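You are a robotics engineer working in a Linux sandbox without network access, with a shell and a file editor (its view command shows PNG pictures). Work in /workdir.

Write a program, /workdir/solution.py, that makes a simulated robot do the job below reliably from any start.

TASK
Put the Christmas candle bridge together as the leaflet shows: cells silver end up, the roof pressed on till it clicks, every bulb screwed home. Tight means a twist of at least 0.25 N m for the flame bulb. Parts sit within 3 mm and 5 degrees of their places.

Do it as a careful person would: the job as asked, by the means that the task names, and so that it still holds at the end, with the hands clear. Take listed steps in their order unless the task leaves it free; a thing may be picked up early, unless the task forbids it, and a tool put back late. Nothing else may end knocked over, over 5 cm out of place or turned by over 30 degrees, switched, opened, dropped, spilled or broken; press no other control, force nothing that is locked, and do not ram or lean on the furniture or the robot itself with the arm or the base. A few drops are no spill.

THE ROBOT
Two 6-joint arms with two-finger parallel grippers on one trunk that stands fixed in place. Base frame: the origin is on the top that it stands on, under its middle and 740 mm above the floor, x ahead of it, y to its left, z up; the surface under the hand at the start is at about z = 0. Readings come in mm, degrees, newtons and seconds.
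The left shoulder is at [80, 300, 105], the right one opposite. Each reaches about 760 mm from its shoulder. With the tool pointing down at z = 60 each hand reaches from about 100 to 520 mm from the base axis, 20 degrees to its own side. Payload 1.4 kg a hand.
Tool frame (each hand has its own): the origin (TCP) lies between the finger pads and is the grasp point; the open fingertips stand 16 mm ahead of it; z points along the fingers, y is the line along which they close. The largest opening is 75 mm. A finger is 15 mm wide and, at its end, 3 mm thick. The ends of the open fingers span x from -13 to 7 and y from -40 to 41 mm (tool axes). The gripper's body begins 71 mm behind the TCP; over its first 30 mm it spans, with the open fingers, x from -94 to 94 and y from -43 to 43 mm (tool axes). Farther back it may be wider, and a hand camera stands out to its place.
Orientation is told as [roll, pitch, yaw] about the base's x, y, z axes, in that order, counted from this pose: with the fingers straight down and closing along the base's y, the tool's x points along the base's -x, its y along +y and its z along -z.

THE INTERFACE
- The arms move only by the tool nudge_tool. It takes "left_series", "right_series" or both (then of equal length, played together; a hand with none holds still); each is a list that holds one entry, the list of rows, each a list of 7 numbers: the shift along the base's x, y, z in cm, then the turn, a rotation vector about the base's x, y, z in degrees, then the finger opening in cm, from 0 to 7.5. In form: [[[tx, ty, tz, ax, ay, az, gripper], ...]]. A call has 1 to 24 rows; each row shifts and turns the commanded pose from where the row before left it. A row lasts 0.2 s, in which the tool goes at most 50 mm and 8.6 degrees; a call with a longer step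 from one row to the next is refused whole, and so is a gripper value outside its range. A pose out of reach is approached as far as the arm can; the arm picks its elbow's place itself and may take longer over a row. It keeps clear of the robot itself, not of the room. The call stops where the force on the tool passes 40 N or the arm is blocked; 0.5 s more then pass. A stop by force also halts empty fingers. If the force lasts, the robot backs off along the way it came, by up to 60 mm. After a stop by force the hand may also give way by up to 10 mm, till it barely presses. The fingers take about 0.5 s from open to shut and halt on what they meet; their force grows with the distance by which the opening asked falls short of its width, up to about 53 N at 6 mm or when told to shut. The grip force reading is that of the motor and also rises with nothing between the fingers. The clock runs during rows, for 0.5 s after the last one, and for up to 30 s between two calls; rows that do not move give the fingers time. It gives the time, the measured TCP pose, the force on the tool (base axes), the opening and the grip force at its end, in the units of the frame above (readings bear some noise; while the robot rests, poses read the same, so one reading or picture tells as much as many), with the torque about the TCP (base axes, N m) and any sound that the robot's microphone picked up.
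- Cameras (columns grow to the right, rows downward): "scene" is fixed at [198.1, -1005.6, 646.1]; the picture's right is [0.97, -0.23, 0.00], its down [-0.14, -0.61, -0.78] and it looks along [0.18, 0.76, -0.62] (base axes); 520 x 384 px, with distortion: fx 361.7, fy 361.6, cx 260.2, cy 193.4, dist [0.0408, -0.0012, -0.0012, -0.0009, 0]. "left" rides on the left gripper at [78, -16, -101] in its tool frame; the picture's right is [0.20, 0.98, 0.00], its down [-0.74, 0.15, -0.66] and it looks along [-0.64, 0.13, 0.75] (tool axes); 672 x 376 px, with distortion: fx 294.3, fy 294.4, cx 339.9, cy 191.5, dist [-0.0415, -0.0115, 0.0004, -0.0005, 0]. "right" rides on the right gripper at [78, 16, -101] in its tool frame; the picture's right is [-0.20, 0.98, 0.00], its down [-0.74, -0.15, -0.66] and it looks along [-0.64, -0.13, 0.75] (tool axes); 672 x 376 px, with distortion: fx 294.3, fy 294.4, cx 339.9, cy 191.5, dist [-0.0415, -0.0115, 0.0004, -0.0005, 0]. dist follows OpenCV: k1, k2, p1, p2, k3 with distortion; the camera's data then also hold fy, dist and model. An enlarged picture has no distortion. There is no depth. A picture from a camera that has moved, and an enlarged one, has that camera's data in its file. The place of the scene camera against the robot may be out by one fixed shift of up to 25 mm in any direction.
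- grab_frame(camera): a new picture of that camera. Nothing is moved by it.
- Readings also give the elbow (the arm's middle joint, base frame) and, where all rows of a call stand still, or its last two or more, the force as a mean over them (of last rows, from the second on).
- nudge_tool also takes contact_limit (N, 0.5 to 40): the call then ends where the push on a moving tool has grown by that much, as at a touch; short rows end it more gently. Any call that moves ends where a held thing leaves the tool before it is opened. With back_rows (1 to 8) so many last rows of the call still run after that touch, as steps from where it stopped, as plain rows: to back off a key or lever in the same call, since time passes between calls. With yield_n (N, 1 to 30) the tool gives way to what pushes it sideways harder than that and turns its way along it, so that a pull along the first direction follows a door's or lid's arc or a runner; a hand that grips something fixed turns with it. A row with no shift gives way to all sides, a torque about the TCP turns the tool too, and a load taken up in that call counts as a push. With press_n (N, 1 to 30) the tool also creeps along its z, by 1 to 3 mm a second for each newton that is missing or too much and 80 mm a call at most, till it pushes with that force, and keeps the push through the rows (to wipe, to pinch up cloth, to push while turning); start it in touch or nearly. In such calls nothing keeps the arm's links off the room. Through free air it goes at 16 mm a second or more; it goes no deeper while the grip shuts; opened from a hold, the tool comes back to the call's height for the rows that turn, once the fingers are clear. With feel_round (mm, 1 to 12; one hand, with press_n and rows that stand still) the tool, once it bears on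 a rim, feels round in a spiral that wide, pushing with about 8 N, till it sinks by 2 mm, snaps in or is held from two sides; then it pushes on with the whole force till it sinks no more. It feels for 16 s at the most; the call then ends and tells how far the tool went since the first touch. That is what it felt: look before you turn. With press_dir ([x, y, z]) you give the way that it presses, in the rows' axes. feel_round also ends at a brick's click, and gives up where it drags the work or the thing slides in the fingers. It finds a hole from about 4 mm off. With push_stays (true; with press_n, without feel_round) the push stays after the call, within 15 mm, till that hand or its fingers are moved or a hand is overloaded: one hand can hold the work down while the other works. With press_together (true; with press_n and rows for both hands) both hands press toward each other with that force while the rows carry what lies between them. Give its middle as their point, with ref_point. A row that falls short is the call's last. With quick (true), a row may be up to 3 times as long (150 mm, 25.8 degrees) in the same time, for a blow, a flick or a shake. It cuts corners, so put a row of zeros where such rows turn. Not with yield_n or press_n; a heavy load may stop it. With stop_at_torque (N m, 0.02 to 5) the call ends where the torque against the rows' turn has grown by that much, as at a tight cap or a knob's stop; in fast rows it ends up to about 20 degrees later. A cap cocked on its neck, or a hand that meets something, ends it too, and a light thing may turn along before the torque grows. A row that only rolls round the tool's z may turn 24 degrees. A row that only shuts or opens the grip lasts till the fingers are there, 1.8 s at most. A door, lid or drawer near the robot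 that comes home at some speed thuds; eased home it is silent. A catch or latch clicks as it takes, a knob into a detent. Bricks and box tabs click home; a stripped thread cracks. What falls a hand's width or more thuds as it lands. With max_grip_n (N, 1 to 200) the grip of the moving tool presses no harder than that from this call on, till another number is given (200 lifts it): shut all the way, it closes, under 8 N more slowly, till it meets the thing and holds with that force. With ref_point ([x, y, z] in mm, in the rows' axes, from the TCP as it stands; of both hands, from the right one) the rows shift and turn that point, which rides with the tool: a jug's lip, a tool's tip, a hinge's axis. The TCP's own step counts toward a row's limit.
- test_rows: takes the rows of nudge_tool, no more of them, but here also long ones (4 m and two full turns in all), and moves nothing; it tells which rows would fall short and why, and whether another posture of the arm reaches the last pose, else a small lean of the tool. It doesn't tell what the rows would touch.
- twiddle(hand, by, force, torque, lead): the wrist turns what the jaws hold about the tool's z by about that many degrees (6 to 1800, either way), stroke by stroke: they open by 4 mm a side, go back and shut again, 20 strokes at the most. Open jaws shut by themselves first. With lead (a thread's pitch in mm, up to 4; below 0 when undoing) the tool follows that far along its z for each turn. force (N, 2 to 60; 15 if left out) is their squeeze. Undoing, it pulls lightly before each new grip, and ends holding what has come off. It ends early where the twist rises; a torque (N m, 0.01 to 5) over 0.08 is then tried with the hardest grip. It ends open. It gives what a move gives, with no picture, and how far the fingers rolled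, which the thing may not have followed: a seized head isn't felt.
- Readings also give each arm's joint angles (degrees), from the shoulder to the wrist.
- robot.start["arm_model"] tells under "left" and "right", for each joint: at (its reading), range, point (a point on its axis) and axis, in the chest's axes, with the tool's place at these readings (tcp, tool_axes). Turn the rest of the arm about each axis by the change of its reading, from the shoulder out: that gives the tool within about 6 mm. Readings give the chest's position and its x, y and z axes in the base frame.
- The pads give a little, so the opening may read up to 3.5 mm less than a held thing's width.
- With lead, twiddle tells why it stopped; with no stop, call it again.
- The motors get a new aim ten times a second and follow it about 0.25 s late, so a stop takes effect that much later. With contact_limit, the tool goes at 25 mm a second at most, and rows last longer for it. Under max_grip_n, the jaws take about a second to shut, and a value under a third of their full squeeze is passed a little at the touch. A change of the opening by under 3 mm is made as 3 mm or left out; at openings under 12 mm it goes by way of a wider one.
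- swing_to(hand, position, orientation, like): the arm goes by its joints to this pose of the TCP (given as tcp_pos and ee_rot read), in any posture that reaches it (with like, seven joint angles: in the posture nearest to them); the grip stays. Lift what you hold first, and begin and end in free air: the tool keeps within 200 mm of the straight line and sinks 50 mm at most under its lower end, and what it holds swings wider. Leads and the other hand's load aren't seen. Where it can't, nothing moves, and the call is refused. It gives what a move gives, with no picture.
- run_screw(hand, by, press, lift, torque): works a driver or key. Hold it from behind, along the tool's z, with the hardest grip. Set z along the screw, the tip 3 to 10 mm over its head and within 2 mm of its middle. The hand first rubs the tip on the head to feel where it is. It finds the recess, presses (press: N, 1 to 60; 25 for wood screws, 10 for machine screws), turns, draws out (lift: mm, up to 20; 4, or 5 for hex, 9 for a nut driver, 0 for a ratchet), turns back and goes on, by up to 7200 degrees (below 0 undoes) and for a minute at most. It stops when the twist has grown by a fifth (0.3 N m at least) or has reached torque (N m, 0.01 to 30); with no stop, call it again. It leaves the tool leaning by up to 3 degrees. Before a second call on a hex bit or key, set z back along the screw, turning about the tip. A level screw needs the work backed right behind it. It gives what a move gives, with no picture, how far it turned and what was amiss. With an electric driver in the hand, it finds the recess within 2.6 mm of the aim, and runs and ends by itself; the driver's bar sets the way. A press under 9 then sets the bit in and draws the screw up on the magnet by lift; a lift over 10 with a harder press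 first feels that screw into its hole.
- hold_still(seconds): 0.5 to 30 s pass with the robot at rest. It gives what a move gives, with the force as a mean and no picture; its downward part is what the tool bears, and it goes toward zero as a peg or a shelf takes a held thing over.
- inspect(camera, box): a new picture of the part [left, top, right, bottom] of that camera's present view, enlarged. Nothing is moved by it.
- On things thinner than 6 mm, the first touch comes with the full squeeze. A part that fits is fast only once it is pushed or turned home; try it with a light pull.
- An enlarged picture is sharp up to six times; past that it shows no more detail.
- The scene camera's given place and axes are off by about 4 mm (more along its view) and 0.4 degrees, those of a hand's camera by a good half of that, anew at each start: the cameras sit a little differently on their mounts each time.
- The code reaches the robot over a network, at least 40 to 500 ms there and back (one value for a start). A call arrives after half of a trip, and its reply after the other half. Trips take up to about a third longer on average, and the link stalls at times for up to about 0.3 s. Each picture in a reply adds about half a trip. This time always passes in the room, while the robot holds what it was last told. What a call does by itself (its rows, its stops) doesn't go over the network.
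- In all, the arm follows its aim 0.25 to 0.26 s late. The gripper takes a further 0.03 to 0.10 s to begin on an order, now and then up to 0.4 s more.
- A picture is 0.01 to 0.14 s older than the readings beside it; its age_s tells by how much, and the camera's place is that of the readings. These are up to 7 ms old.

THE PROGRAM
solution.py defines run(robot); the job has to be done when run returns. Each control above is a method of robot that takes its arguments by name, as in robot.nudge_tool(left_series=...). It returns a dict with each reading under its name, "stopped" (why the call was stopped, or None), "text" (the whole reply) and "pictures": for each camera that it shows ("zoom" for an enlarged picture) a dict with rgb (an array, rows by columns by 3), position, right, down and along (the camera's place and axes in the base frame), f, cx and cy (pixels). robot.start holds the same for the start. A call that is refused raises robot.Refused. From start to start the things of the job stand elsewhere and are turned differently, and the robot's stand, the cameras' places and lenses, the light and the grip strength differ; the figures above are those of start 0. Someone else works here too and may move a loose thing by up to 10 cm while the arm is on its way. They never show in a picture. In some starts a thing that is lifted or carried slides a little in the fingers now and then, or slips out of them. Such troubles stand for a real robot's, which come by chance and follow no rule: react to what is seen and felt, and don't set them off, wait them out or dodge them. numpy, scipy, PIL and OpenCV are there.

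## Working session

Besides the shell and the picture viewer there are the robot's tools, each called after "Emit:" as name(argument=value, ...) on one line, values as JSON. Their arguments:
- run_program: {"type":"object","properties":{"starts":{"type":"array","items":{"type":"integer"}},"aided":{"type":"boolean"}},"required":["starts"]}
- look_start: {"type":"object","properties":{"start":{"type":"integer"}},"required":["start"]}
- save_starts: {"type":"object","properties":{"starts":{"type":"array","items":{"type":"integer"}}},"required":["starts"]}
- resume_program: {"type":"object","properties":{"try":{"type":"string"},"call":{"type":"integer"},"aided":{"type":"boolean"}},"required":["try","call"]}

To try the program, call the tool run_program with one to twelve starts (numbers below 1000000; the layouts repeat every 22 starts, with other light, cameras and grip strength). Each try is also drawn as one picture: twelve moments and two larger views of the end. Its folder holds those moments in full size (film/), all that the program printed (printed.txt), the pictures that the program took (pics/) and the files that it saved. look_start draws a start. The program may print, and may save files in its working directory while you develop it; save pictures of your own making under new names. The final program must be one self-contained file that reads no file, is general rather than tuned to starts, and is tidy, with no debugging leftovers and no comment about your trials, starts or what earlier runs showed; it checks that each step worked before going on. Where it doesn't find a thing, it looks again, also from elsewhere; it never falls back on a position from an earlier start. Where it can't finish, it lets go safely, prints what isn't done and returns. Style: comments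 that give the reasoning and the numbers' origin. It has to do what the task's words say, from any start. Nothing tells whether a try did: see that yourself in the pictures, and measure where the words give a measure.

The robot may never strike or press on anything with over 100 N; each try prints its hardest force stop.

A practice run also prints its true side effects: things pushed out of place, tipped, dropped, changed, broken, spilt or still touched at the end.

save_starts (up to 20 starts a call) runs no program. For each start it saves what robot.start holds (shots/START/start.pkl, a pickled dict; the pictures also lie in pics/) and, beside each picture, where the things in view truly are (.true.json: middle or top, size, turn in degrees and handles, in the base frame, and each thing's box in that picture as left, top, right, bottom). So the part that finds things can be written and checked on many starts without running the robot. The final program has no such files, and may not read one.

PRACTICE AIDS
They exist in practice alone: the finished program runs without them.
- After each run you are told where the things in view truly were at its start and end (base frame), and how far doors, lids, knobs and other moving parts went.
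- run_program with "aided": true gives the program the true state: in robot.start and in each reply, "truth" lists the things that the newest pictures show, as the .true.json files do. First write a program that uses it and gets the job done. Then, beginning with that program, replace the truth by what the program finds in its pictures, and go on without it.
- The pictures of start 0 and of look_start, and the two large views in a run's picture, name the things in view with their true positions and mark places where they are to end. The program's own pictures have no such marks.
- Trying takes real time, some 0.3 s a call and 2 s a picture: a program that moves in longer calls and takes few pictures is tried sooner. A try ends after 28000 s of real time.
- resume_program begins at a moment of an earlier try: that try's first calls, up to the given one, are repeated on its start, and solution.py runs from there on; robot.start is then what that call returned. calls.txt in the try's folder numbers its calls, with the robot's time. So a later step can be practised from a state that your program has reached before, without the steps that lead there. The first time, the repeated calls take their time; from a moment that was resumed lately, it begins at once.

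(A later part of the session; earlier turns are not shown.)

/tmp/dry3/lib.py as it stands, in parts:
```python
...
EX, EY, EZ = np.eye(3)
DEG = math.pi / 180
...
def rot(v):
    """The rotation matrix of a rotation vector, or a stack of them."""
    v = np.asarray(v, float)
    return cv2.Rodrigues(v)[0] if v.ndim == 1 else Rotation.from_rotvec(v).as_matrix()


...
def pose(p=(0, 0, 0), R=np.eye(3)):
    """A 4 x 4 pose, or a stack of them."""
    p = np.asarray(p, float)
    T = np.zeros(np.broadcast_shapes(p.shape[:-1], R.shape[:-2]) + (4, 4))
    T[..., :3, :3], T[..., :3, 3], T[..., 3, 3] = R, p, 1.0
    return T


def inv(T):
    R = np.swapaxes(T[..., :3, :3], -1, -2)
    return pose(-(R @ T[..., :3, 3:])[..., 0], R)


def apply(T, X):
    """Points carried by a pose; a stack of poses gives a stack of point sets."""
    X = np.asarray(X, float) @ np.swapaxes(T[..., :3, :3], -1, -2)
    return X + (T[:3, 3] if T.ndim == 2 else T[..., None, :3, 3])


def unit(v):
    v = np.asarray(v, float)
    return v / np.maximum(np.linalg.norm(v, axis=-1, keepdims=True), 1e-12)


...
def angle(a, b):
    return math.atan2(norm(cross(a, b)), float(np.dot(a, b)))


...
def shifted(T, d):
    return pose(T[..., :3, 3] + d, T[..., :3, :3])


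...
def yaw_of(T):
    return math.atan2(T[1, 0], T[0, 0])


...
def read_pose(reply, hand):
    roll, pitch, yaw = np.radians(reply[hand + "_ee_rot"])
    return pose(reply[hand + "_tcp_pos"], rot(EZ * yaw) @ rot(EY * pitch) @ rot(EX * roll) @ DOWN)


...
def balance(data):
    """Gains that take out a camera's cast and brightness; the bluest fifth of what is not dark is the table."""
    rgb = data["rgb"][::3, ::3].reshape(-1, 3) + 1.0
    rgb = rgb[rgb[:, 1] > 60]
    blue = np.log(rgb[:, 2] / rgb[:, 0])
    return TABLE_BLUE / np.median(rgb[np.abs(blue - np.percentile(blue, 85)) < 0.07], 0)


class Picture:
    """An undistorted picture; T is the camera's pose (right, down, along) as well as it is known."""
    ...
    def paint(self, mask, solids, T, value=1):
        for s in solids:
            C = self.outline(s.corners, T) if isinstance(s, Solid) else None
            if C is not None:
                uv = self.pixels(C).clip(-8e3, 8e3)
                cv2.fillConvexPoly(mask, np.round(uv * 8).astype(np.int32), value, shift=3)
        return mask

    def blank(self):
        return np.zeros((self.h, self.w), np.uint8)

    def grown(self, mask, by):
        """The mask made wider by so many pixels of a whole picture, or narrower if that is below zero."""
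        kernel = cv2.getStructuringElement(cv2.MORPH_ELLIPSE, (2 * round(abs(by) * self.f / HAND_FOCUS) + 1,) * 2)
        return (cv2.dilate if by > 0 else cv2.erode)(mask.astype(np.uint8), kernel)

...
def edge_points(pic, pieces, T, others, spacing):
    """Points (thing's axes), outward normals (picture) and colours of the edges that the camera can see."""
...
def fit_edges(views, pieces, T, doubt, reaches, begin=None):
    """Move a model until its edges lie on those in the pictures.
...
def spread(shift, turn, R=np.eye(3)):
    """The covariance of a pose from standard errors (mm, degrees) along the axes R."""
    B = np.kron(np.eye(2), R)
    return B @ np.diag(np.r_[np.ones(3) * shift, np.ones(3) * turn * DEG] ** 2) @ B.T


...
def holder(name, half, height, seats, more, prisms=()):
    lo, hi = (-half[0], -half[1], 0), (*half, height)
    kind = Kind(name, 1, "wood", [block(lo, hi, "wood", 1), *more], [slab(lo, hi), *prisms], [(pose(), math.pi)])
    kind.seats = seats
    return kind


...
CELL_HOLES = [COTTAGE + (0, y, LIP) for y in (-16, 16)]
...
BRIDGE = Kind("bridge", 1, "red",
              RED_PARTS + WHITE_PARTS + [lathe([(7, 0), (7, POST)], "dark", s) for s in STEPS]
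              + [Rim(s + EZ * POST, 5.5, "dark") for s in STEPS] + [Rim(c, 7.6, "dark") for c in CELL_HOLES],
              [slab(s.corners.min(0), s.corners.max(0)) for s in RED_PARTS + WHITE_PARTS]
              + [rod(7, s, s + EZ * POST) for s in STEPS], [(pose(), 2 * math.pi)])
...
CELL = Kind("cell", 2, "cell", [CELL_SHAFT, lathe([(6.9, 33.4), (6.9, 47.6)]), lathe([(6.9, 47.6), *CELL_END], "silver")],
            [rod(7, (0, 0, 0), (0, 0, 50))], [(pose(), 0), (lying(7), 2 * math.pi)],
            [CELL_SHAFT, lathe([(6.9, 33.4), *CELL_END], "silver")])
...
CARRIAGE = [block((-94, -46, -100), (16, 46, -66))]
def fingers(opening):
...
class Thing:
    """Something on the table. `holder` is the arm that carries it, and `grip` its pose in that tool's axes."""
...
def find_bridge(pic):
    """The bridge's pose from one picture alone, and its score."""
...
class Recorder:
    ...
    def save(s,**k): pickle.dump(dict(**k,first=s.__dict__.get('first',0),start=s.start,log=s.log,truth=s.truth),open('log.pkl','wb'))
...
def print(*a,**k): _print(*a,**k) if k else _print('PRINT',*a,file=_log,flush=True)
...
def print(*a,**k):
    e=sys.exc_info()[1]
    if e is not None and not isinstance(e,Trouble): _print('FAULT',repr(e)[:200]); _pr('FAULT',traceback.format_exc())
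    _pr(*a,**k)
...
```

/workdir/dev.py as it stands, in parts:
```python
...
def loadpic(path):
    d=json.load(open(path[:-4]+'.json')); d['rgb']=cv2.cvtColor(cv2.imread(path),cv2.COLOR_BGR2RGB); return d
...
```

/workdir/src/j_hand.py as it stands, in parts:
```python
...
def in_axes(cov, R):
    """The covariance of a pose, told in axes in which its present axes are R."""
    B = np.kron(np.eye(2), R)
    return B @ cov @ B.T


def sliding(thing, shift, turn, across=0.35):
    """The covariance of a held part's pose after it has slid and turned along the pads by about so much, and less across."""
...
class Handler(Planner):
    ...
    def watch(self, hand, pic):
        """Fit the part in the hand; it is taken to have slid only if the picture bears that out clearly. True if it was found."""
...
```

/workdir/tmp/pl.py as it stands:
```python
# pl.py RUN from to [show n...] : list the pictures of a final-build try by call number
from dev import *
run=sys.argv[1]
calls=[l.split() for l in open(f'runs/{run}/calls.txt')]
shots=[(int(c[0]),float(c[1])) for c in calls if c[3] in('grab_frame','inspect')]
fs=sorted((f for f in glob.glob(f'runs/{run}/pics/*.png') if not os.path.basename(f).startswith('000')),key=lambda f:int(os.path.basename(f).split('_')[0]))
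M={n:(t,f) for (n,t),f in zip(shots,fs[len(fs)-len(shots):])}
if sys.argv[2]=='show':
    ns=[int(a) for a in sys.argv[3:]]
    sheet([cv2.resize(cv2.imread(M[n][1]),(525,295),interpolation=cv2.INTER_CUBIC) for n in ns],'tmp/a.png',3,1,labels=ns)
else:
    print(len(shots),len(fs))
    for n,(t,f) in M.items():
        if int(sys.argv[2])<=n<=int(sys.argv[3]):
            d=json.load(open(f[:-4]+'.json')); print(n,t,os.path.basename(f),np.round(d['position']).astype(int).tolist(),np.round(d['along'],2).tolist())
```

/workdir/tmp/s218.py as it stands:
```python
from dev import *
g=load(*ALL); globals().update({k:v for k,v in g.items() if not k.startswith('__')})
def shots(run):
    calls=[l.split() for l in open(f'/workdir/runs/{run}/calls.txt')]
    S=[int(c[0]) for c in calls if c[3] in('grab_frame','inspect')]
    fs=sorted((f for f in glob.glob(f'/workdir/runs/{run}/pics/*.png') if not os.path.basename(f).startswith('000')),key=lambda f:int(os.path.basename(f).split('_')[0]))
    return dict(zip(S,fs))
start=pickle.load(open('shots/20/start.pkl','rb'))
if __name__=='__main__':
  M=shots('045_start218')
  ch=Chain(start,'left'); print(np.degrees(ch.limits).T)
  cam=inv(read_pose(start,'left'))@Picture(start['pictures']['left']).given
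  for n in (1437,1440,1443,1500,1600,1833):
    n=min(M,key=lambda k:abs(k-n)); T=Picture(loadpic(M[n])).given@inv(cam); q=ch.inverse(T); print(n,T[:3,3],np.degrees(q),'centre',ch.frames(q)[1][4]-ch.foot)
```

```bash
cd /workdir && cat runs/047_start319/printed.txt; ls runs/047_start319 | head; ./py tmp/pl.py 047_start319 40 100; cat src/h_crew.py | sed -n 1,140p
```

```text
the roof: the roof does not go in
dish 4: the dish does not sit in the fingers as it should
bulb 4: the bulb does not go in
bulb 4: the bulb does not go in
bulb 4: the bulb does not go in
bulb 3: the bulb is not where it was
bulb 3: the bulb is not where it was
The candle bridge is put together.
calls.txt
film
film.png
pics
printed.txt
solution.py
697 697
41 102.8 055_left.png [238, 64, 415] [0.16, 0.07, -0.99]
43 105.4 057_left.png [167, 47, 407] [0.3, 0.2, -0.93]
45 112.6 060_left.png [61, -155, 332] [0.16, -0.34, -0.93]
47 115.6 062_left.png [56, -37, 311] [0.17, -0.59, -0.79]
49 118.5 064_left.png [87, -110, 355] [0.13, -0.62, -0.77]
51 123.5 067_left.png [326, 78, 301] [0.14, 0.58, -0.8]
54 132.0 071_right.png [172, -581, 291] [-0.55, -0.26, -0.8]
56 135.2 074_right.png [315, -503, 279] [-0.08, -0.64, -0.77]
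58 138.6 076_right.png [328, -570, 328] [-0.49, -0.39, -0.78]
60 144.3 079_right.png [126, -249, 198] [0.33, -0.5, -0.8]
61 144.8 080_zoom.png [126, -249, 198] [0.33, -0.5, -0.8]
63 147.1 082_zoom.png [118, -245, 162] [0.41, -0.53, -0.74]
68 157.9 088_zoom.png [131, -248, 196] [0.33, -0.5, -0.8]
70 161.1 091_right.png [337, -249, 224] [0.03, -0.58, -0.81]
71 161.7 092_zoom.png [337, -249, 224] [0.03, -0.58, -0.81]
73 163.4 094_zoom.png [334, -248, 222] [0.06, -0.58, -0.81]
75 165.4 096_zoom.png [335, -248, 220] [0.05, -0.58, -0.81]
77 167.1 098_zoom.png [335, -249, 219] [0.04, -0.58, -0.81]
81 174.6 103_zoom.png [338, -249, 181] [0.01, -0.57, -0.82]
84 178.3 106_zoom.png [338, -249, 216] [0.01, -0.57, -0.82]
86 183.1 109_right.png [152, -725, 149] [0.74, -0.56, -0.37]
87 183.7 110_zoom.png [152, -725, 149] [0.74, -0.56, -0.37]
89 185.8 112_zoom.png [152, -725, 119] [0.75, -0.55, -0.36]
93 191.2 116_zoom.png [154, -727, 154] [0.76, -0.55, -0.35]
95 196.9 119_right.png [346, -183, 208] [-0.06, -0.79, -0.61]
96 197.7 120_zoom.png [346, -183, 208] [-0.06, -0.79, -0.61]
98 199.5 122_zoom.png [344, -186, 205] [-0.04, -0.79, -0.62]
100 201.5 124_zoom.png [344, -185, 202] [-0.04, -0.79, -0.62]


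# ---------------------------------------------------------------- moving about and looking round

def clarity(rays):
    """How well a thing shows at the end of each ray, up to 1: near, and at a slant, since from above a cell is just a dot."""
    distance = np.linalg.norm(rays, axis=-1)
    slant = np.linalg.norm(rays[..., :2], axis=-1) / distance
    return (distance < 680) * np.minimum((380 / distance) ** 2, 1) * np.clip(slant / 0.55, 0.4, 1)


class Crew(Scene):
    """Both arms at the table: one works while the other keeps out of the way."""
    CRUISE = 75.0  # between two jobs a hand stays above this height: a sleeve on a peg reaches to 74 mm

    def __init__(self, robot):
        super().__init__(robot)
        self.rng, self.album, self.parked = np.random.default_rng(0), [], set()
        self.grid = self.wants = None
        self.perches = {hand: self.lookouts(hand) for hand in self.hands}

    def room(self, hand, without=(), floor=0.0, now=False):
        """The obstacles for one arm, with the other arm where it is parked, or where it is `now`."""
        fixed = [rod(58, (-12, 0, 0), (-12, 0, 115)), rod(30, (22, 0, 60), (-175, 0, 600))]  # the mast between the arms
        for arm in self.hands:
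            foot = (arm.base[:3, 3] + arm.foot) * (0.5, 0.5, 0)
            fixed += [rod(50, foot, foot + 140 * EZ), slab(foot - (37, 101, 0), foot + (37, 101, 22))]
            if arm is not hand and (now or arm.parking is not None):
                fixed += arm.prisms(arm.q if now else arm.parking)
        behind = [slab((TABLE[1, 0], -1500, 0), (900, 1500, 1500))]
        if self.leaflet is None:
            behind.append(slab((120, -690, 0), (900, 250, 300)))  # wherever behind the bridge it may stand
        fixed += [(self.site @ T, half, r) for T, half, r in behind]
        for thing in self.things + [self.leaflet] * bool(self.leaflet):
            if thing not in without and not thing.holder:
                fixed += [(self.where(thing) @ T, half, r) for T, half, r in thing.kind.prisms]
        return Room(hand, fixed, floor)

    def go(self, hand, q, floor=CRUISE, still=3):
        """Bring an arm to the posture q by a free way."""
        if hand.leeway(q) < 0:
            raise Trouble("out of reach")
        balls = hand.balls(None if hand.load else max(hand.opening, hand.reading("finger_gap")))
        way = find_route(self.room(hand, floor=floor, now=True), hand.q, q, balls, self.rng)
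        if way is None and floor > 0:
            way = find_route(self.room(hand, now=True), hand.q, q, balls, self.rng)
        if way is None:
            raise Trouble("no free way")
        self.parked.discard(hand)
        stop = hand.follow(np.array(way[1:]), still=still)
        if stop:
            raise Trouble(f"the {hand.hand} arm was stopped on its way: {stop}")

    def find_parking(self, hand):
        """A raised posture that is turned outward as far as there is room, with the elbow over the arm's own foot."""
        Q = np.radians([(turn, back, 80 - back, 80, 90, 0) for back in (0, -15, -30) for turn in (-75, -95, -55, -115, -35, -135)])
        hand.parking = Q[np.argmax(np.minimum(self.room(hand).clearance(Q, hand.balls(75)), 22))]

    def park(self, hand):
        if hand not in self.parked:
            self.go(hand, hand.parking, still=0)
            self.parked.add(hand)

    def use(self, hand):
        for other in self.hands:
            if other is not hand:
                self.park(other)

    def look(self, hand):
        """Take a picture and learn from it. Returns the things seen."""
        data = self.robot.grab_frame(camera=hand.hand)["pictures"][hand.hand]
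        pic = self.picture(hand, data)
        seen = self.study(hand, pic)
        if self.leaflet is None:
            self.album.append((hand, [h.q for h in self.hands], hand.reading("finger_gap"), data))
        else:
            self.tick_off(pic)
        return seen

    def look_from(self, hand, q, floor):
        """Look from the posture q; where the arm does not get there, what it sees instead will do."""
        self.use(hand)
        with contextlib.suppress(Trouble):
            self.go(hand, q, floor)
        self.look(hand)

    def look_at(self, hand, X):
        q = self.best_view(hand, X[None], np.ones(1), 130)[0]
        if q is not None:
            self.look_from(hand, q, 110)

    def enlarged(self, hand, X, size):
        """A picture of what lies within `size` mm of the points X."""
        whole = hand.lens()
        uv = whole.project(np.atleast_2d(X))
        half = np.ptp(uv, axis=0) / 2 + size * whole.scale(np.atleast_2d(X)[0])
        half = np.clip(max(half[0] / whole.w, half[1] / whole.h), 0.09, 0.41) * np.array([whole.w, whole.h])
        middle = np.clip((uv.min(0) + uv.max(0)) / 2, half + 1, (whole.w, whole.h) - half - 1)
        box = [int(a) for a in (*(middle - half), *(middle + half))]
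        return self.picture(hand, self.robot.inspect(camera=hand.hand, box=box)["pictures"]["zoom"])

    def measure_fingers(self, hand):
        """Find the fingertips in the first pictures: the camera sits some 2 mm differently on its mount each time."""
        views = []
        for *_, data in [entry for entry in self.album if entry[0] is hand]:
            pic = Picture(data, self.gains[hand.hand])
            pic.T = pose()
            pic.covered[int(pic.c[1] + 0.34 * pic.f):] = 1  # farther back the fingers' shape is only roughly modelled
            views.append((pic, []))
        fit = fit_edges(views, fingers(hand.reading("finger_gap")), hand.tcp, spread(2, 0.15), (12, 8, 5, 3, 2))
        if fit.share > 0.5:
            hand.tcp = fit.T

    def table_points(self):
        """Points spread over the part of the table that an arm can reach."""
        grid = np.stack(np.meshgrid(*(np.arange(lo + 15, hi, 30.0) for lo, hi in TABLE.T), [10.0]), -1).reshape(-1, 3)
        X = apply(self.site, grid)
        keep = np.min([np.linalg.norm(X - hand.foot, axis=1) for hand in self.hands], 0) < 760
        if self.leaflet:
            keep &= LEAFLET.pieces[0].distance(apply(inv(self.leaflet.T), X)) > 0
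        return X[keep]

    def lookouts(self, hand):
        """Postures, but for the first joint, in which the camera looks down from 270 to 480 mm; few of all postures do."""
        Q = np.radians(self.rng.uniform((0, -45, 45, 35, 40, -112), (0, 40, 130, 84, 140, 112), (25000, 6)))
        eye = hand.forward(Q) @ hand.camera
        return Q[(eye[:, 2, 2] < -0.72) & (eye[:, 2, 3] > 270) & (eye[:, 2, 3] < 480)]

    def best_view(self, hand, X, wants, floor, with_bridge=False):
        """The posture that shows most of the wanted points X at little travel: it, its worth, and how well each point shows."""
        Q = self.rng.choice(self.perches[hand], 900)
        Q[:, 0] = np.radians(self.rng.uniform(-115, 85, len(Q)))
        eye, lens = hand.eye(Q), hand.lens()
        keep = (eye @ hand.tcp)[:, 2, 3] > floor + 35

        def showing(eyes, points):
            C = apply(inv(eyes), points)
            return lens.shows(lens.pixels(C), 25) * clarity(points - eyes[:, None, :3, 3])

        if with_bridge:
```

```bash
cd /workdir && cat > tmp/s319.py <<'E'
from s218 import *
M=shots('047_start319')
gains=balance(loadpic('runs/047_start319/pics/000_right.png'))
def P(n): return Picture(loadpic(M[n]),gains)
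pic=P(95); T0,score=find_bridge(pic); print(T0[:3,3],np.degrees(yaw_of(T0)),score)
cam=inv(read_pose(start,'right'))@Picture(start['pictures']['right']).given
fg=fingers(12.9)+CARRIAGE
def prep(n):
    pic=P(n); tool=pic.given@inv(cam)
    pic.covered=pic.grown(pic.paint(pic.blank(),fg,tool),3)
    return pic,tool
pic,tool=prep(95)
f=fit_edges([(pic,[])],BRIDGE.pieces,T0,spread(30,8),(16,12,8,5,3,2,2)); print(f.hits,f.total,f.T[:3,3]); B=f.T
rel=inv(tool)@B
import sys
grip=None; ims=[]
for n in (96,98,100,102,104,106,110,112,115):
    pic,tool=prep(n)
    if grip is None:
        C=pose(tool[:3,3]-43*EZ,B[:3,:3]); grip=inv(tool)@C
    C=tool@grip
    f=fit_edges([(pic,[(CELL.pieces,C)])],BRIDGE.close,B,spread(4,1.0),(16,12,8,5,3,2,2)); B=f.T
    c=fit_edges([(pic,[])],CELL.close,C,spread(5,10,C[:3,:3])*1.0,(16,12,8,5,3,2,2)); grip=inv(tool)@c.T
    mouth=B@pose(CELL_HOLES[1]); m0=B@pose(CELL_HOLES[0])
    o=inv(mouth)@c.T
    print(n,f.hits,f.total,'cell',c.hits,c.total,'off',o[:3,3].round(1),'tilt',np.degrees(o[:2,2]).round(1),'grip',grip[:3,3].round(1),np.degrees(grip[:2,2]).round(1),'eye',(inv(mouth)@pic.T)[:3,3].round(1), 'sd',np.sqrt(np.diag(np.linalg.inv(c.info+np.linalg.inv(spread(5,10))))[:3]).round(1))
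E
PYTHONPATH=tmp ./py tmp/s319.py
```

```text
Traceback (most recent call last):
  File "/workdir/tmp/s319.py", line 1, in <module>
    from s218 import *
  File "/workdir/tmp/s218.py", line 1, in <module>
    from dev import *
  File "/workdir/dev.py", line 2, in <module>
    import numpy as np, cv2
ModuleNotFoundError: No module named 'cv2'
```

```bash
cd /workdir && cat py; ./py tmp/s319.py
```

```text
#!/bin/bash
cd /workdir; OMP_NUM_THREADS=1 OPENBLAS_NUM_THREADS=1 PYTHONPATH=/workdir:/workdir/tmp:$PYTHONPATH exec python3 "$@"
[ 537.26 -416.25   -0.  ] -102.23550852728738 0.23739610612392426
39 485 [ 533.57 -423.99  -14.85]
96 24 127 cell 61 86 off [ -22.1 -246.5   23. ] tilt [15.6 -4.1] grip [14.4 -0.1 43.9] [-23.9  -0.1] eye [-106.7 -274.6  154.1] sd [0.1 1.4 1.9]
98 32 142 cell 62 86 off [ -25.4 -245.2   25. ] tilt [27.6 -4.7] grip [17.4  0.4 42.3] [-34.4  -2.2] eye [-105.9 -274.9  155.2] sd [0.1 1.  1.6]
100 33 134 cell 61 87 off [ -32.2 -246.1   25.6] tilt [39.7 -4.2] grip [19.9  1.1 40.4] [-44.4  -5.2] eye [-109.1 -273.   155.2] sd [0.1 0.5 1. ]
102 28 126 cell 52 88 off [ -40.9 -246.8   27.9] tilt [40.4 -2. ] grip [22.5  0.9 37.1] [-45.4  -2.3] eye [-114.6 -270.8  155.3] sd [0.1 0.4 0.8]
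104 29 132 cell 53 89 off [ -47.4 -245.4   32.5] tilt [44.7 -3.1] grip [25.   1.1 34.5] [-48.6  -2.6] eye [-117.1 -265.3  159. ] sd [0.1 0.5 0.7]
106 60 147 cell 59 89 off [ -47.2 -243.9   31.9] tilt [43.4 -8.8] grip [22.3  1.7 37.8] [-47.  -6.] eye [-119.3 -263.2  161.7] sd [0.1 0.6 0.8]
110 74 133 cell 58 88 off [ -56.8 -240.5   28.3] tilt [ 43.9 -11.2] grip [22.6  1.7 37.1] [-47.2  -6. ] eye [-125.7 -248.4  160.1] sd [0.1 0.5 0.8]
112 62 130 cell 54 89 off [ -60.  -239.9   30.9] tilt [ 46.8 -11.7] grip [24.7  2.4 34.5] [-49.7  -7.1] eye [-126.4 -247.8  160.4] sd [0.1 0.7 0.7]
115 67 134 cell 55 84 off [ -55.1 -240.6   28.3] tilt [44.  -9.3] grip [22.6  0.7 35.7] [-47.8  -4. ] eye [-125.3 -246.8  158.2] sd [0.1 0.7 1. ]
```

```bash
cd /workdir && cat > tmp/s319.py <<'E'
from s218 import *
M=shots('047_start319')
gains=balance(loadpic('runs/047_start319/pics/000_right.png'))
def P(n): return Picture(loadpic(M[n]),gains)
sc=loadpic('runs/047_start319/pics/000_scene.png')
T0,score=find_bridge(Picture(sc,balance(sc))); print(T0[:3,3],np.degrees(yaw_of(T0)),score)
cam=inv(read_pose(start,'right'))@Picture(start['pictures']['right']).given
fg=fingers(12.9)+CARRIAGE
def prep(n):
    pic=P(n); tool=pic.given@inv(cam)
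    pic.covered=pic.grown(pic.paint(pic.blank(),fg,tool),3)
    return pic,tool
pic,tool=prep(95)
print([apply(T0,h) for h in CELL_HOLES],tool[:3,3])
best=None
C=pose(tool[:3,3]-43*EZ,T0[:3,:3])
for dx in (-8,0,8):
  for dy in (-8,0,8):
    for yaw in (-4,0,4):
      T=pose(R=rot(EZ*yaw*DEG)@T0[:3,:3]); T=shifted(T,tool[:3,3]+(dx,dy,-54)-apply(T,CELL_HOLES[1]))
      f=fit_edges([(pic,[(CELL.pieces,C)])],BRIDGE.pieces,T,spread(30,5),(16,16,12,8,5,3,2,2))
      if best is None or f.hits>best.hits: best=f
print(best.hits,best.total,best.T[:3,3]); B=best.T
grip=None; ims=[]
for n in (96,98,100,102,104,106,110,112,115):
    pic,tool=prep(n)
    if grip is None:
        C=pose(tool[:3,3]-43*B[:3,2],B[:3,:3]); grip=inv(tool)@C
    C=tool@grip
    f=fit_edges([(pic,[(CELL.pieces,C)])],BRIDGE.close,B,spread(4,0.3),(16,12,8,5,3,2,2)); B=f.T
    S=spread(4,5,C[:3,:3])
    c=max((fit_edges([(pic,[])],CELL.close,C,S,(16,12,8,5,3,2,2),shifted(C,d*unit(C[:3,3]-pic.T[:3,3]))) for d in (-6,0,6)),key=lambda c:c.hits)
    grip=inv(tool)@c.T
    mouth=B@pose(CELL_HOLES[1]); m0=B@pose(CELL_HOLES[0])
    o=inv(mouth)@c.T
    print(n,f.hits,f.total,'cell',c.hits,c.total,'off',o[:3,3].round(1),'tilt',np.degrees(o[:2,2]).round(1),'grip',grip[:3,3].round(1),np.degrees(grip[:2,2]).round(1),'eye',(inv(mouth)@pic.T)[:3,3].round(1), 'sd',np.sqrt(np.diag(np.linalg.inv(c.info+np.linalg.inv(spread(5,10))))[:3]).round(1))
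    im=np.clip(pic.rgb,0,255).astype(np.uint8).copy()
    for pieces,T,col,oth in ((BRIDGE.close,B,(255,255,0),[(CELL.pieces,c.T)]),(CELL.close,c.T,(0,255,255),[])):
        for u,v in edge_points(pic,pieces,T,oth,5)[1]: cv2.circle(im,(round(u),round(v)),1,col,-1)
    ims.append(im[:,150:520])
from PIL import Image
Image.fromarray(np.vstack([np.hstack(ims[:4]),np.hstack(ims[4:8])])).save('tmp/a.png')
E
./py tmp/s319.py
```

```text
[ 406.91 -292.14    0.  ] -0.20373065267194956 0.5853006839752197
[array([ 337.05, -307.89,   52.  ]), array([ 337.17, -275.89,   52.  ])] [ 339.02 -279.6   124.67]
396 460 [ 412.05 -290.85   -0.02]
96 282 323 cell 63 91 off [ 1.1  5.6 26.1] tilt [-1.2 -9.5] grip [14.8 -0.2 45.4] [-21.6   0.2] eye [ 14.3  99.  155.1] sd [0.1 1.1 1.6]
98 256 310 cell 67 95 off [ 2.5  3.7 20.5] tilt [ -2.5 -11.7] grip [16.4  0.  46.3] [-23.7   0. ] eye [ 12.8  95.8 150.9] sd [0.1 1.  1.5]
100 249 304 cell 78 100 off [ 2.1  4.8 16.3] tilt [ -2.1 -12.5] grip [17.5  0.  47.8] [-24.4  -0.1] eye [ 13.   96.1 148.4] sd [0.1 1.  1.6]
102 247 291 cell 93 120 off [ 2.6  9.  11.4] tilt [ -2.  -14.8] grip [20.5  0.2 51. ] [-26.5  -0.3] eye [ 13.   98.1 147.2] sd [0.1 0.9 1.5]
104 238 280 cell 95 120 off [ 2.4  9.3 10.5] tilt [ -2.1 -15.4] grip [20.4  0.1 51.5] [-27.   -0.4] eye [ 12.9  98.6 146.7] sd [0.1 0.9 1.5]
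106 246 289 cell 114 122 off [ 1.3  8.3 10.1] tilt [ -2.  -15.8] grip [20.5  0.2 51.8] [-27.5  -0.6] eye [ 12.5  97.6 146.6] sd [0.1 0.9 1.5]
110 162 206 cell 105 117 off [-0.9  5.2 -0.8] tilt [ -0.1 -13. ] grip [19.  -0.4 51.8] [-24.9   0.2] eye [ 14.7  95.9 135.1] sd [0.1 0.9 1.5]
112 167 215 cell 106 118 off [-0.8  5.3 -0.6] tilt [ -0.3 -13.2] grip [19.3 -0.4 51.6] [-25.2   0.2] eye [ 14.2  95.9 135. ] sd [0.1 0.9 1.5]
115 175 234 cell 109 120 off [-0.7  5.1 -0.7] tilt [ -0.4 -17.5] grip [22.8 -0.5 49.3] [-29.8   0.4] eye [ 13.8  93.8 132.2] sd [0.1 0.9 1.4]
```

View /workdir/tmp/a.png

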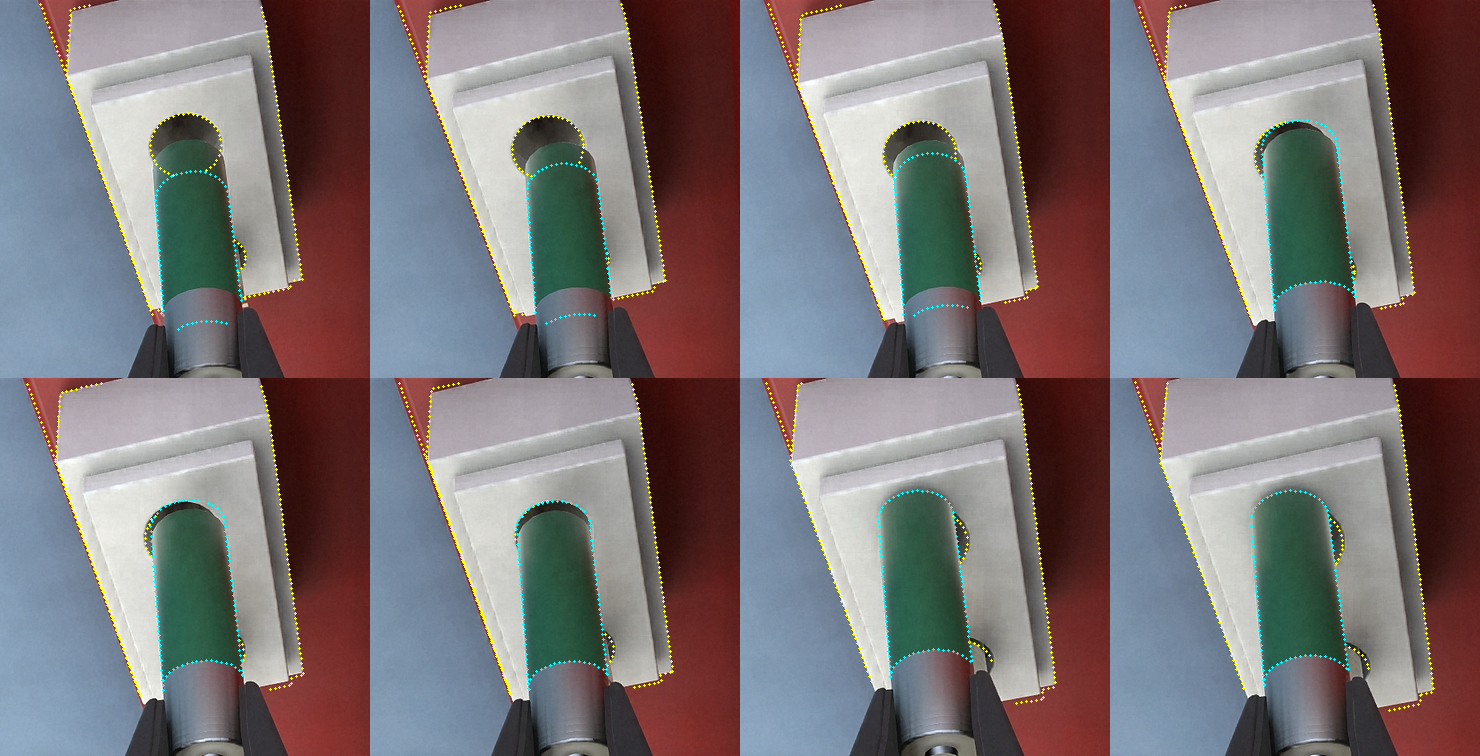

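```bash
cd /workdir && cat > tmp/s319b.py <<'E'
from s218 import *
M=shots('047_start319')
gains=balance(loadpic('runs/047_start319/pics/000_right.png'))
def P(n): return Picture(loadpic(M[n]),gains)
cam=inv(read_pose(start,'right'))@Picture(start['pictures']['right']).given
fg=fingers(12.9)+CARRIAGE
def prep(n):
    pic=P(n); tool=pic.given@inv(cam)
    pic.covered=pic.grown(pic.paint(pic.blank(),fg,tool),3)
    return pic,tool
ims=[]
for n in (87,89): ims.append(np.clip(P(n).rgb,0,255).astype(np.uint8)[:,150:520])
for n in (93,96,106):
    pic,tool=prep(n); print(n,'tool z',tool[:3,2],np.degrees(angle(tool[:3,2],-EZ)))
    res=[]
    for tilt in (-5,-10,-15,-20,-25,-30):
      for out in (-3,0,3,6):
        R=rot(EY*(tilt*DEG)*-1)@rot(EX*math.pi)
        G=pose(R=R); G=shifted(G,-apply(G,(43+out)*EZ)); C=tool@G
        S=in_axes(spread((2,1,2),(1,1.5,0.1)),tool[:3,:3])
        c=fit_edges([(pic,[])],CELL.close,C,S,(12,8,5,3,2,2)); G2=inv(tool)@c.T
        res.append((c.share,c.hits,tilt,out,G2,c))
      r=max(res[-4:],key=lambda r:r[0]); G2=r[4]
      print('  tilt',tilt,'out',r[3],r[1],round(r[0],2),'->',np.degrees(np.arcsin(G2[0,2])).round(1),'point',apply(G2,43*EZ).round(1))
    c=max(res,key=lambda r:r[0])[5]
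    im=np.clip(pic.rgb,0,255).astype(np.uint8).copy()
    for u,v in edge_points(pic,CELL.close,c.T,[],5)[1]: cv2.circle(im,(round(u),round(v)),1,(0,255,255),-1)
    ims.append(im[:,150:520])
from PIL import Image
Image.fromarray(np.hstack(ims)).save('tmp/a.png')
E
./py tmp/s319b.py
```

```text
93 tool z [ 0.4  -0.26 -0.88] 28.43995027083578
  tilt -5 out 0 46 0.6 -> -6.4 point [3.6 0.7 1.7]
  tilt -10 out 0 60 0.7 -> -11.4 point [3.1 0.6 3.3]
  tilt -15 out -3 59 0.72 -> -17.6 point [0.3 0.6 0.9]
  tilt -20 out 6 117 0.91 -> -23.1 point [2.4 0.4 9.9]
  tilt -25 out 6 124 0.97 -> -24.1 point [ 1.2  0.  12. ]
  tilt -30 out 6 126 0.98 -> -24.5 point [ 0.8 -0.1 12.6]
96 tool z [ 0.06 -0.2  -0.98] 11.93685410046328
  tilt -5 out -3 39 0.6 -> -7.6 point [ 1.1  0.9 -4.1]
  tilt -10 out 0 50 0.62 -> -10.9 point [2.2 0.6 1.5]
  tilt -15 out 3 63 0.68 -> -16.8 point [2.  0.4 5.1]
  tilt -20 out 6 107 0.94 -> -22.8 point [2.9 0.5 9. ]
  tilt -25 out 6 110 0.95 -> -23.2 point [2.5 0.4 9.5]
  tilt -30 out 3 88 0.84 -> -29.5 point [0.4 0.2 7.3]
106 tool z [ 0.08 -0.2  -0.98] 12.285670555287727
  tilt -5 out -3 43 0.65 -> -10.2 point [ 0.5  0.4 -4.3]
  tilt -10 out 0 51 0.67 -> -13.1 point [ 0.7  0.3 -0.3]
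  tilt -15 out 6 72 0.74 -> -15.9 point [2.1 0.3 6.8]
  tilt -20 out 6 92 0.83 -> -19.3 point [3.  0.5 8.9]
  tilt -25 out 6 113 0.94 -> -26.5 point [2.6 0.4 9.5]
  tilt -30 out 6 113 0.94 -> -27.0 point [ 2.2  0.3 10.1]
```

View /workdir/tmp/a.png

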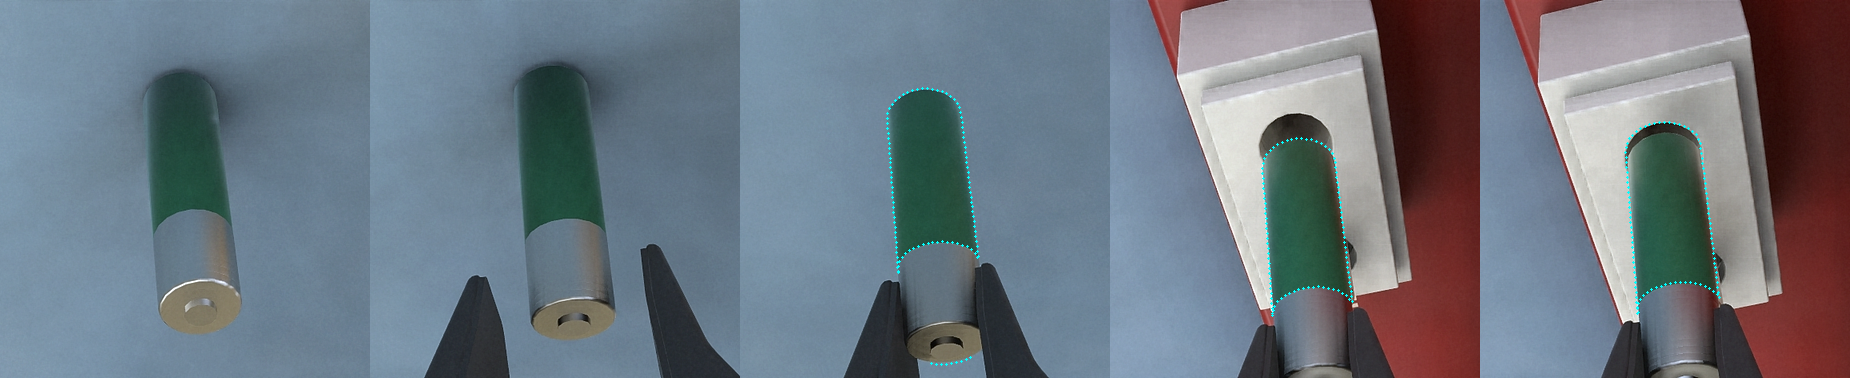

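```bash
cd /workdir && sed -n 1,66p src/i_plan.py && cat > tmp/s319c.py <<'E'
from s218 import *
import types
M=shots('047_start319')
gains=balance(loadpic('runs/047_start319/pics/000_right.png'))
def P(n): return Picture(loadpic(M[n]),gains)
cam=inv(read_pose(start,'right'))@Picture(start['pictures']['right']).given
fg=fingers(12.9)+CARRIAGE
def prep(n):
    pic=P(n); tool=pic.given@inv(cam)
    pic.covered=pic.grown(pic.paint(pic.blank(),fg,tool),2)
    return pic,tool
J=object.__new__(Job); J.things=[]; J.leaflet=None; J.hands=[]; J.bridge=Thing(BRIDGE,pose((5000,0,0)))
J.without_bridge=lambda p:p
fit0=J.fit
def fit(pic,thing,S,*a,**k):
    f=fit0(pic,thing,S,*a,**k); G2=inv(thing.holder.tool())@f.T
    print('    ',f.hits,f.total,round(f.share,2),np.degrees(np.arcsin(G2[0,2])).round(1),apply(G2,43*EZ).round(1)); return f
J.fit=fit
for tilt,pt in ((-25,(0,0,0)),(-25,(0,0,2)),(-25,(-2,0,2)),(-25,(2,0,-1)),(-22,(0,0,0))):
    th=Thing(CELL,pose()); G=pose(R=rot(EY*(tilt*DEG)*-1)@rot(EX*math.pi)); th.grip=shifted(G,np.array(pt)-apply(G,43*EZ))
    th.hold=types.SimpleNamespace(point=43*EZ,width=14); th.grip_doubt=sliding(th,1.0,3)
    for n in (93,96):
        pic,tool=prep(n); h=types.SimpleNamespace(load=th,tool=lambda:tool); th.holder=h
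        r=J.watch(h,pic); print(tilt,pt,n,r,np.degrees(np.arcsin(th.grip[0,2])).round(1),apply(th.grip,43*EZ).round(1))
E
./py tmp/s319c.py
```

```text
# ---------------------------------------------------------------- choosing how to take a part, and where to bring it

class Hold:
    """The ways to take a kind of part across one width, as poses of the tool in the part's axes.

    Each row brings a point of the pads to the part's axis, `height` above its foot; each column is that row on the part
    turned so that it looks the same. `liked` is the lean against the axis at which the hand's camera sees both the
    part's foot and where it goes; a hold without one only serves to move the part on the table."""

    def __init__(self, width, height, rows, force, liked=None, turns=36, cost=0.0):
        self.width, self.point, self.force, self.liked, self.cost = width, height * EZ, force, liked, cost
        self.grips = np.array([pose(self.point, R) @ pose(-np.array(pad, float)) for R, pad in rows])
        self.turns = pose(R=rot(np.outer(np.arange(turns) * 2 * math.pi / turns, EZ)))

    def tools(self, T, grips=None):
        """The tool's poses for the part at T, or at each of a stack of poses."""
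        return T[..., None, None, :, :] @ self.turns @ (self.grips if grips is None else grips)[:, None]

    def awkwardness(self, grips):
        if self.liked is None:
            return np.full(len(grips), np.inf)
        over = np.arctan2(-grips[:, 2, 0], -grips[:, 2, 2]) / DEG - self.liked
        return np.minimum((over / 25) ** 2, 5) + np.clip((over - 20) / 3, 0, 10)  # leaning more, it loses sight of the bridge


def from_above(pad, side=0.0):
    return [(tool_axes(side * DEG, lean * DEG), pad) for lean in np.arange(-30, 51, 5.0)]


def round_about(radius):
    """Rows at all leans, each as deep as lets the fingertip's corners stay 3.2 mm above the table that the part lies on."""
    rows = []
    for lean in np.arange(-140, 141, 5.0):
        lying_lean = abs(abs(lean) - 90) * DEG * (abs(lean) >= 40)
        beyond = (radius - 3.2 - 6 * math.sin(lying_lean)) / math.cos(lying_lean)
        rows.append((tool_axes(0.0, lean * DEG), (0.5, 0, 16 - max(beyond, 3))))
    return rows


def off_centre(shallower):
    """Rows for a bulb in a tight spot, with one finger close to the glass; shallower ones keep slanting jaws off the table."""
    return [(R, pad + y * EY + shallower * np.sign(R[0, 2]) * R[0])
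            for R, pad in round_about(10.3) if abs(R[2, 2]) < 0.8 for y in (-3.5, 0, 3.5)]


# On a bulb's thread the fingers' straight edge faces the glass, and the hand does not lean over it.
BESIDE_THE_GLASS = [(R, pad + y * EY) for R, pad in round_about(10.3) if R[2, 0] > 0.7 and R[2, 2] > -0.01 for y in (-3, 0, 3)]
END_TO_END = [(rot(EX * side * math.pi / 2) @ rot(EZ * askew * DEG), (x, 0, 12)) for side in (-1, 1)
              for x, askew in ((-3.5, 0), (0, 0), (4, 0), (0, -8), (0, 8))]
# A bulb that lies against something leaves a gap beside its thread or its tip; hard jaws squeeze that cone out, so it comes last.
HOLDS = {CELL: [Hold(14, 43, round_about(7), 25, 15), Hold(50, 25, END_TO_END, 10, turns=72, cost=3)],
         # Round the roof's length the jaws open too little to leave it without dragging it off its catch.
         ROOF: [Hold(42.4, 16, from_above((0, 0, 8), 90), 30, 0, turns=2),
                Hold(68.4, 19, from_above((0, 0, 8)), 30, turns=2, cost=3)],
         DISH: [Hold(41.8, 9, from_above((1, 0, 12.5)), 20, 15)],
         SLEEVE: [Hold(21.6, 45, round_about(10.8), 25, 35), Hold(21.6, 58, from_above((0.5, 0, 13)), 25, 30, cost=2),
                  Hold(61.5, 31, END_TO_END, 10, turns=72, cost=3)],
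         BULB: [Hold(20.6, 24, round_about(10.3), 20, 50), Hold(54, 27, END_TO_END, 8, turns=72, cost=3),
                Hold(20.6, 18, off_centre(0), 20, cost=1), Hold(20, 33, off_centre(3.5), 15, cost=3),
                Hold(8.5, 1, BESIDE_THE_GLASS, 15, cost=3), Hold(15, 43, off_centre(0), 7, cost=5)]}
SCREWING = Hold(20.6, 24, [(tool_axes(0.0, lean * DEG), (0.5, 0, 9)) for lean in np.arange(0, 46, 5.0)], 34)
RISE = 35.0  # the hand comes straight down from this high, and leaves so


     69 95 0.73 -26.3 [0.4 0.5 2.4]
     73 100 0.73 -22.5 [0.4 0.2 7.3]
     69 95 0.73 -25.4 [-2.4 -0.1  6.9]
     132 132 1.0 -25.0 [-0.2 -0.3 14.3]
-25 (0, 0, 0) 93 True -25.0 [-0.2 -0.3 14.3]
     115 120 0.96 -25.1 [-0.2 -0.3 14.2]
     115 120 0.96 -25.0 [-0.1 -0.3 13.9]
-25 (0, 0, 0) 96 True -25.1 [-0.2 -0.3 14.2]
     73 99 0.74 -26.0 [0.4 0.4 4. ]
     77 106 0.73 -22.2 [0.7 0.1 8.6]
     109 127 0.86 -19.4 [ 0.  -0.3 14.3]
     128 132 0.97 -24.1 [ 1.   0.  12.3]
-25 (0, 0, 2) 93 True -24.1 [ 1.   0.  12.3]
     116 120 0.97 -24.3 [ 0.8 -0.  12.4]
     116 120 0.97 -24.4 [ 0.8 -0.  12.4]
-25 (0, 0, 2) 96 True -24.3 [ 0.8 -0.  12.4]
     65 91 0.71 -27.1 [-1.9  0.2  3.2]
     68 96 0.71 -22.1 [-0.7  0.1  6.9]
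     69 96 0.72 -21.7 [-1.1 -0.   8.1]
     132 132 1.0 -25.0 [-0.3 -0.3 14.4]
-25 (-2, 0, 2) 93 True -25.0 [-0.3 -0.3 14.4]
     115 120 0.96 -25.1 [-0.3 -0.3 14.2]
     115 120 0.96 -25.0 [-0.1 -0.3 13.9]
-25 (-2, 0, 2) 96 True -25.1 [-0.3 -0.3 14.2]
     65 107 0.61 -26.7 [3.5 0.6 2.1]
     117 128 0.91 -23.0 [2.6 0.4 9.7]
-25 (2, 0, -1) 93 True -23.0 [2.6 0.4 9.7]
     115 119 0.97 -23.5 [ 1.9  0.2 10.5]
     115 119 0.97 -23.7 [ 1.7  0.2 10.8]
-25 (2, 0, -1) 96 True -23.5 [ 1.9  0.2 10.5]
     66 91 0.73 -24.9 [-0.2  0.4  1.7]
     67 95 0.71 -22.4 [-0.5  0.2  6. ]
     70 97 0.72 -21.5 [-0.7  0.   8.3]
     132 132 1.0 -25.0 [-0.2 -0.3 14.3]
-22 (0, 0, 0) 93 True -25.0 [-0.2 -0.3 14.3]
     115 120 0.96 -25.0 [-0.2 -0.3 14.2]
     115 120 0.96 -25.0 [-0.1 -0.3 13.9]
-22 (0, 0, 0) 96 True -25.0 [-0.2 -0.3 14.2]
```

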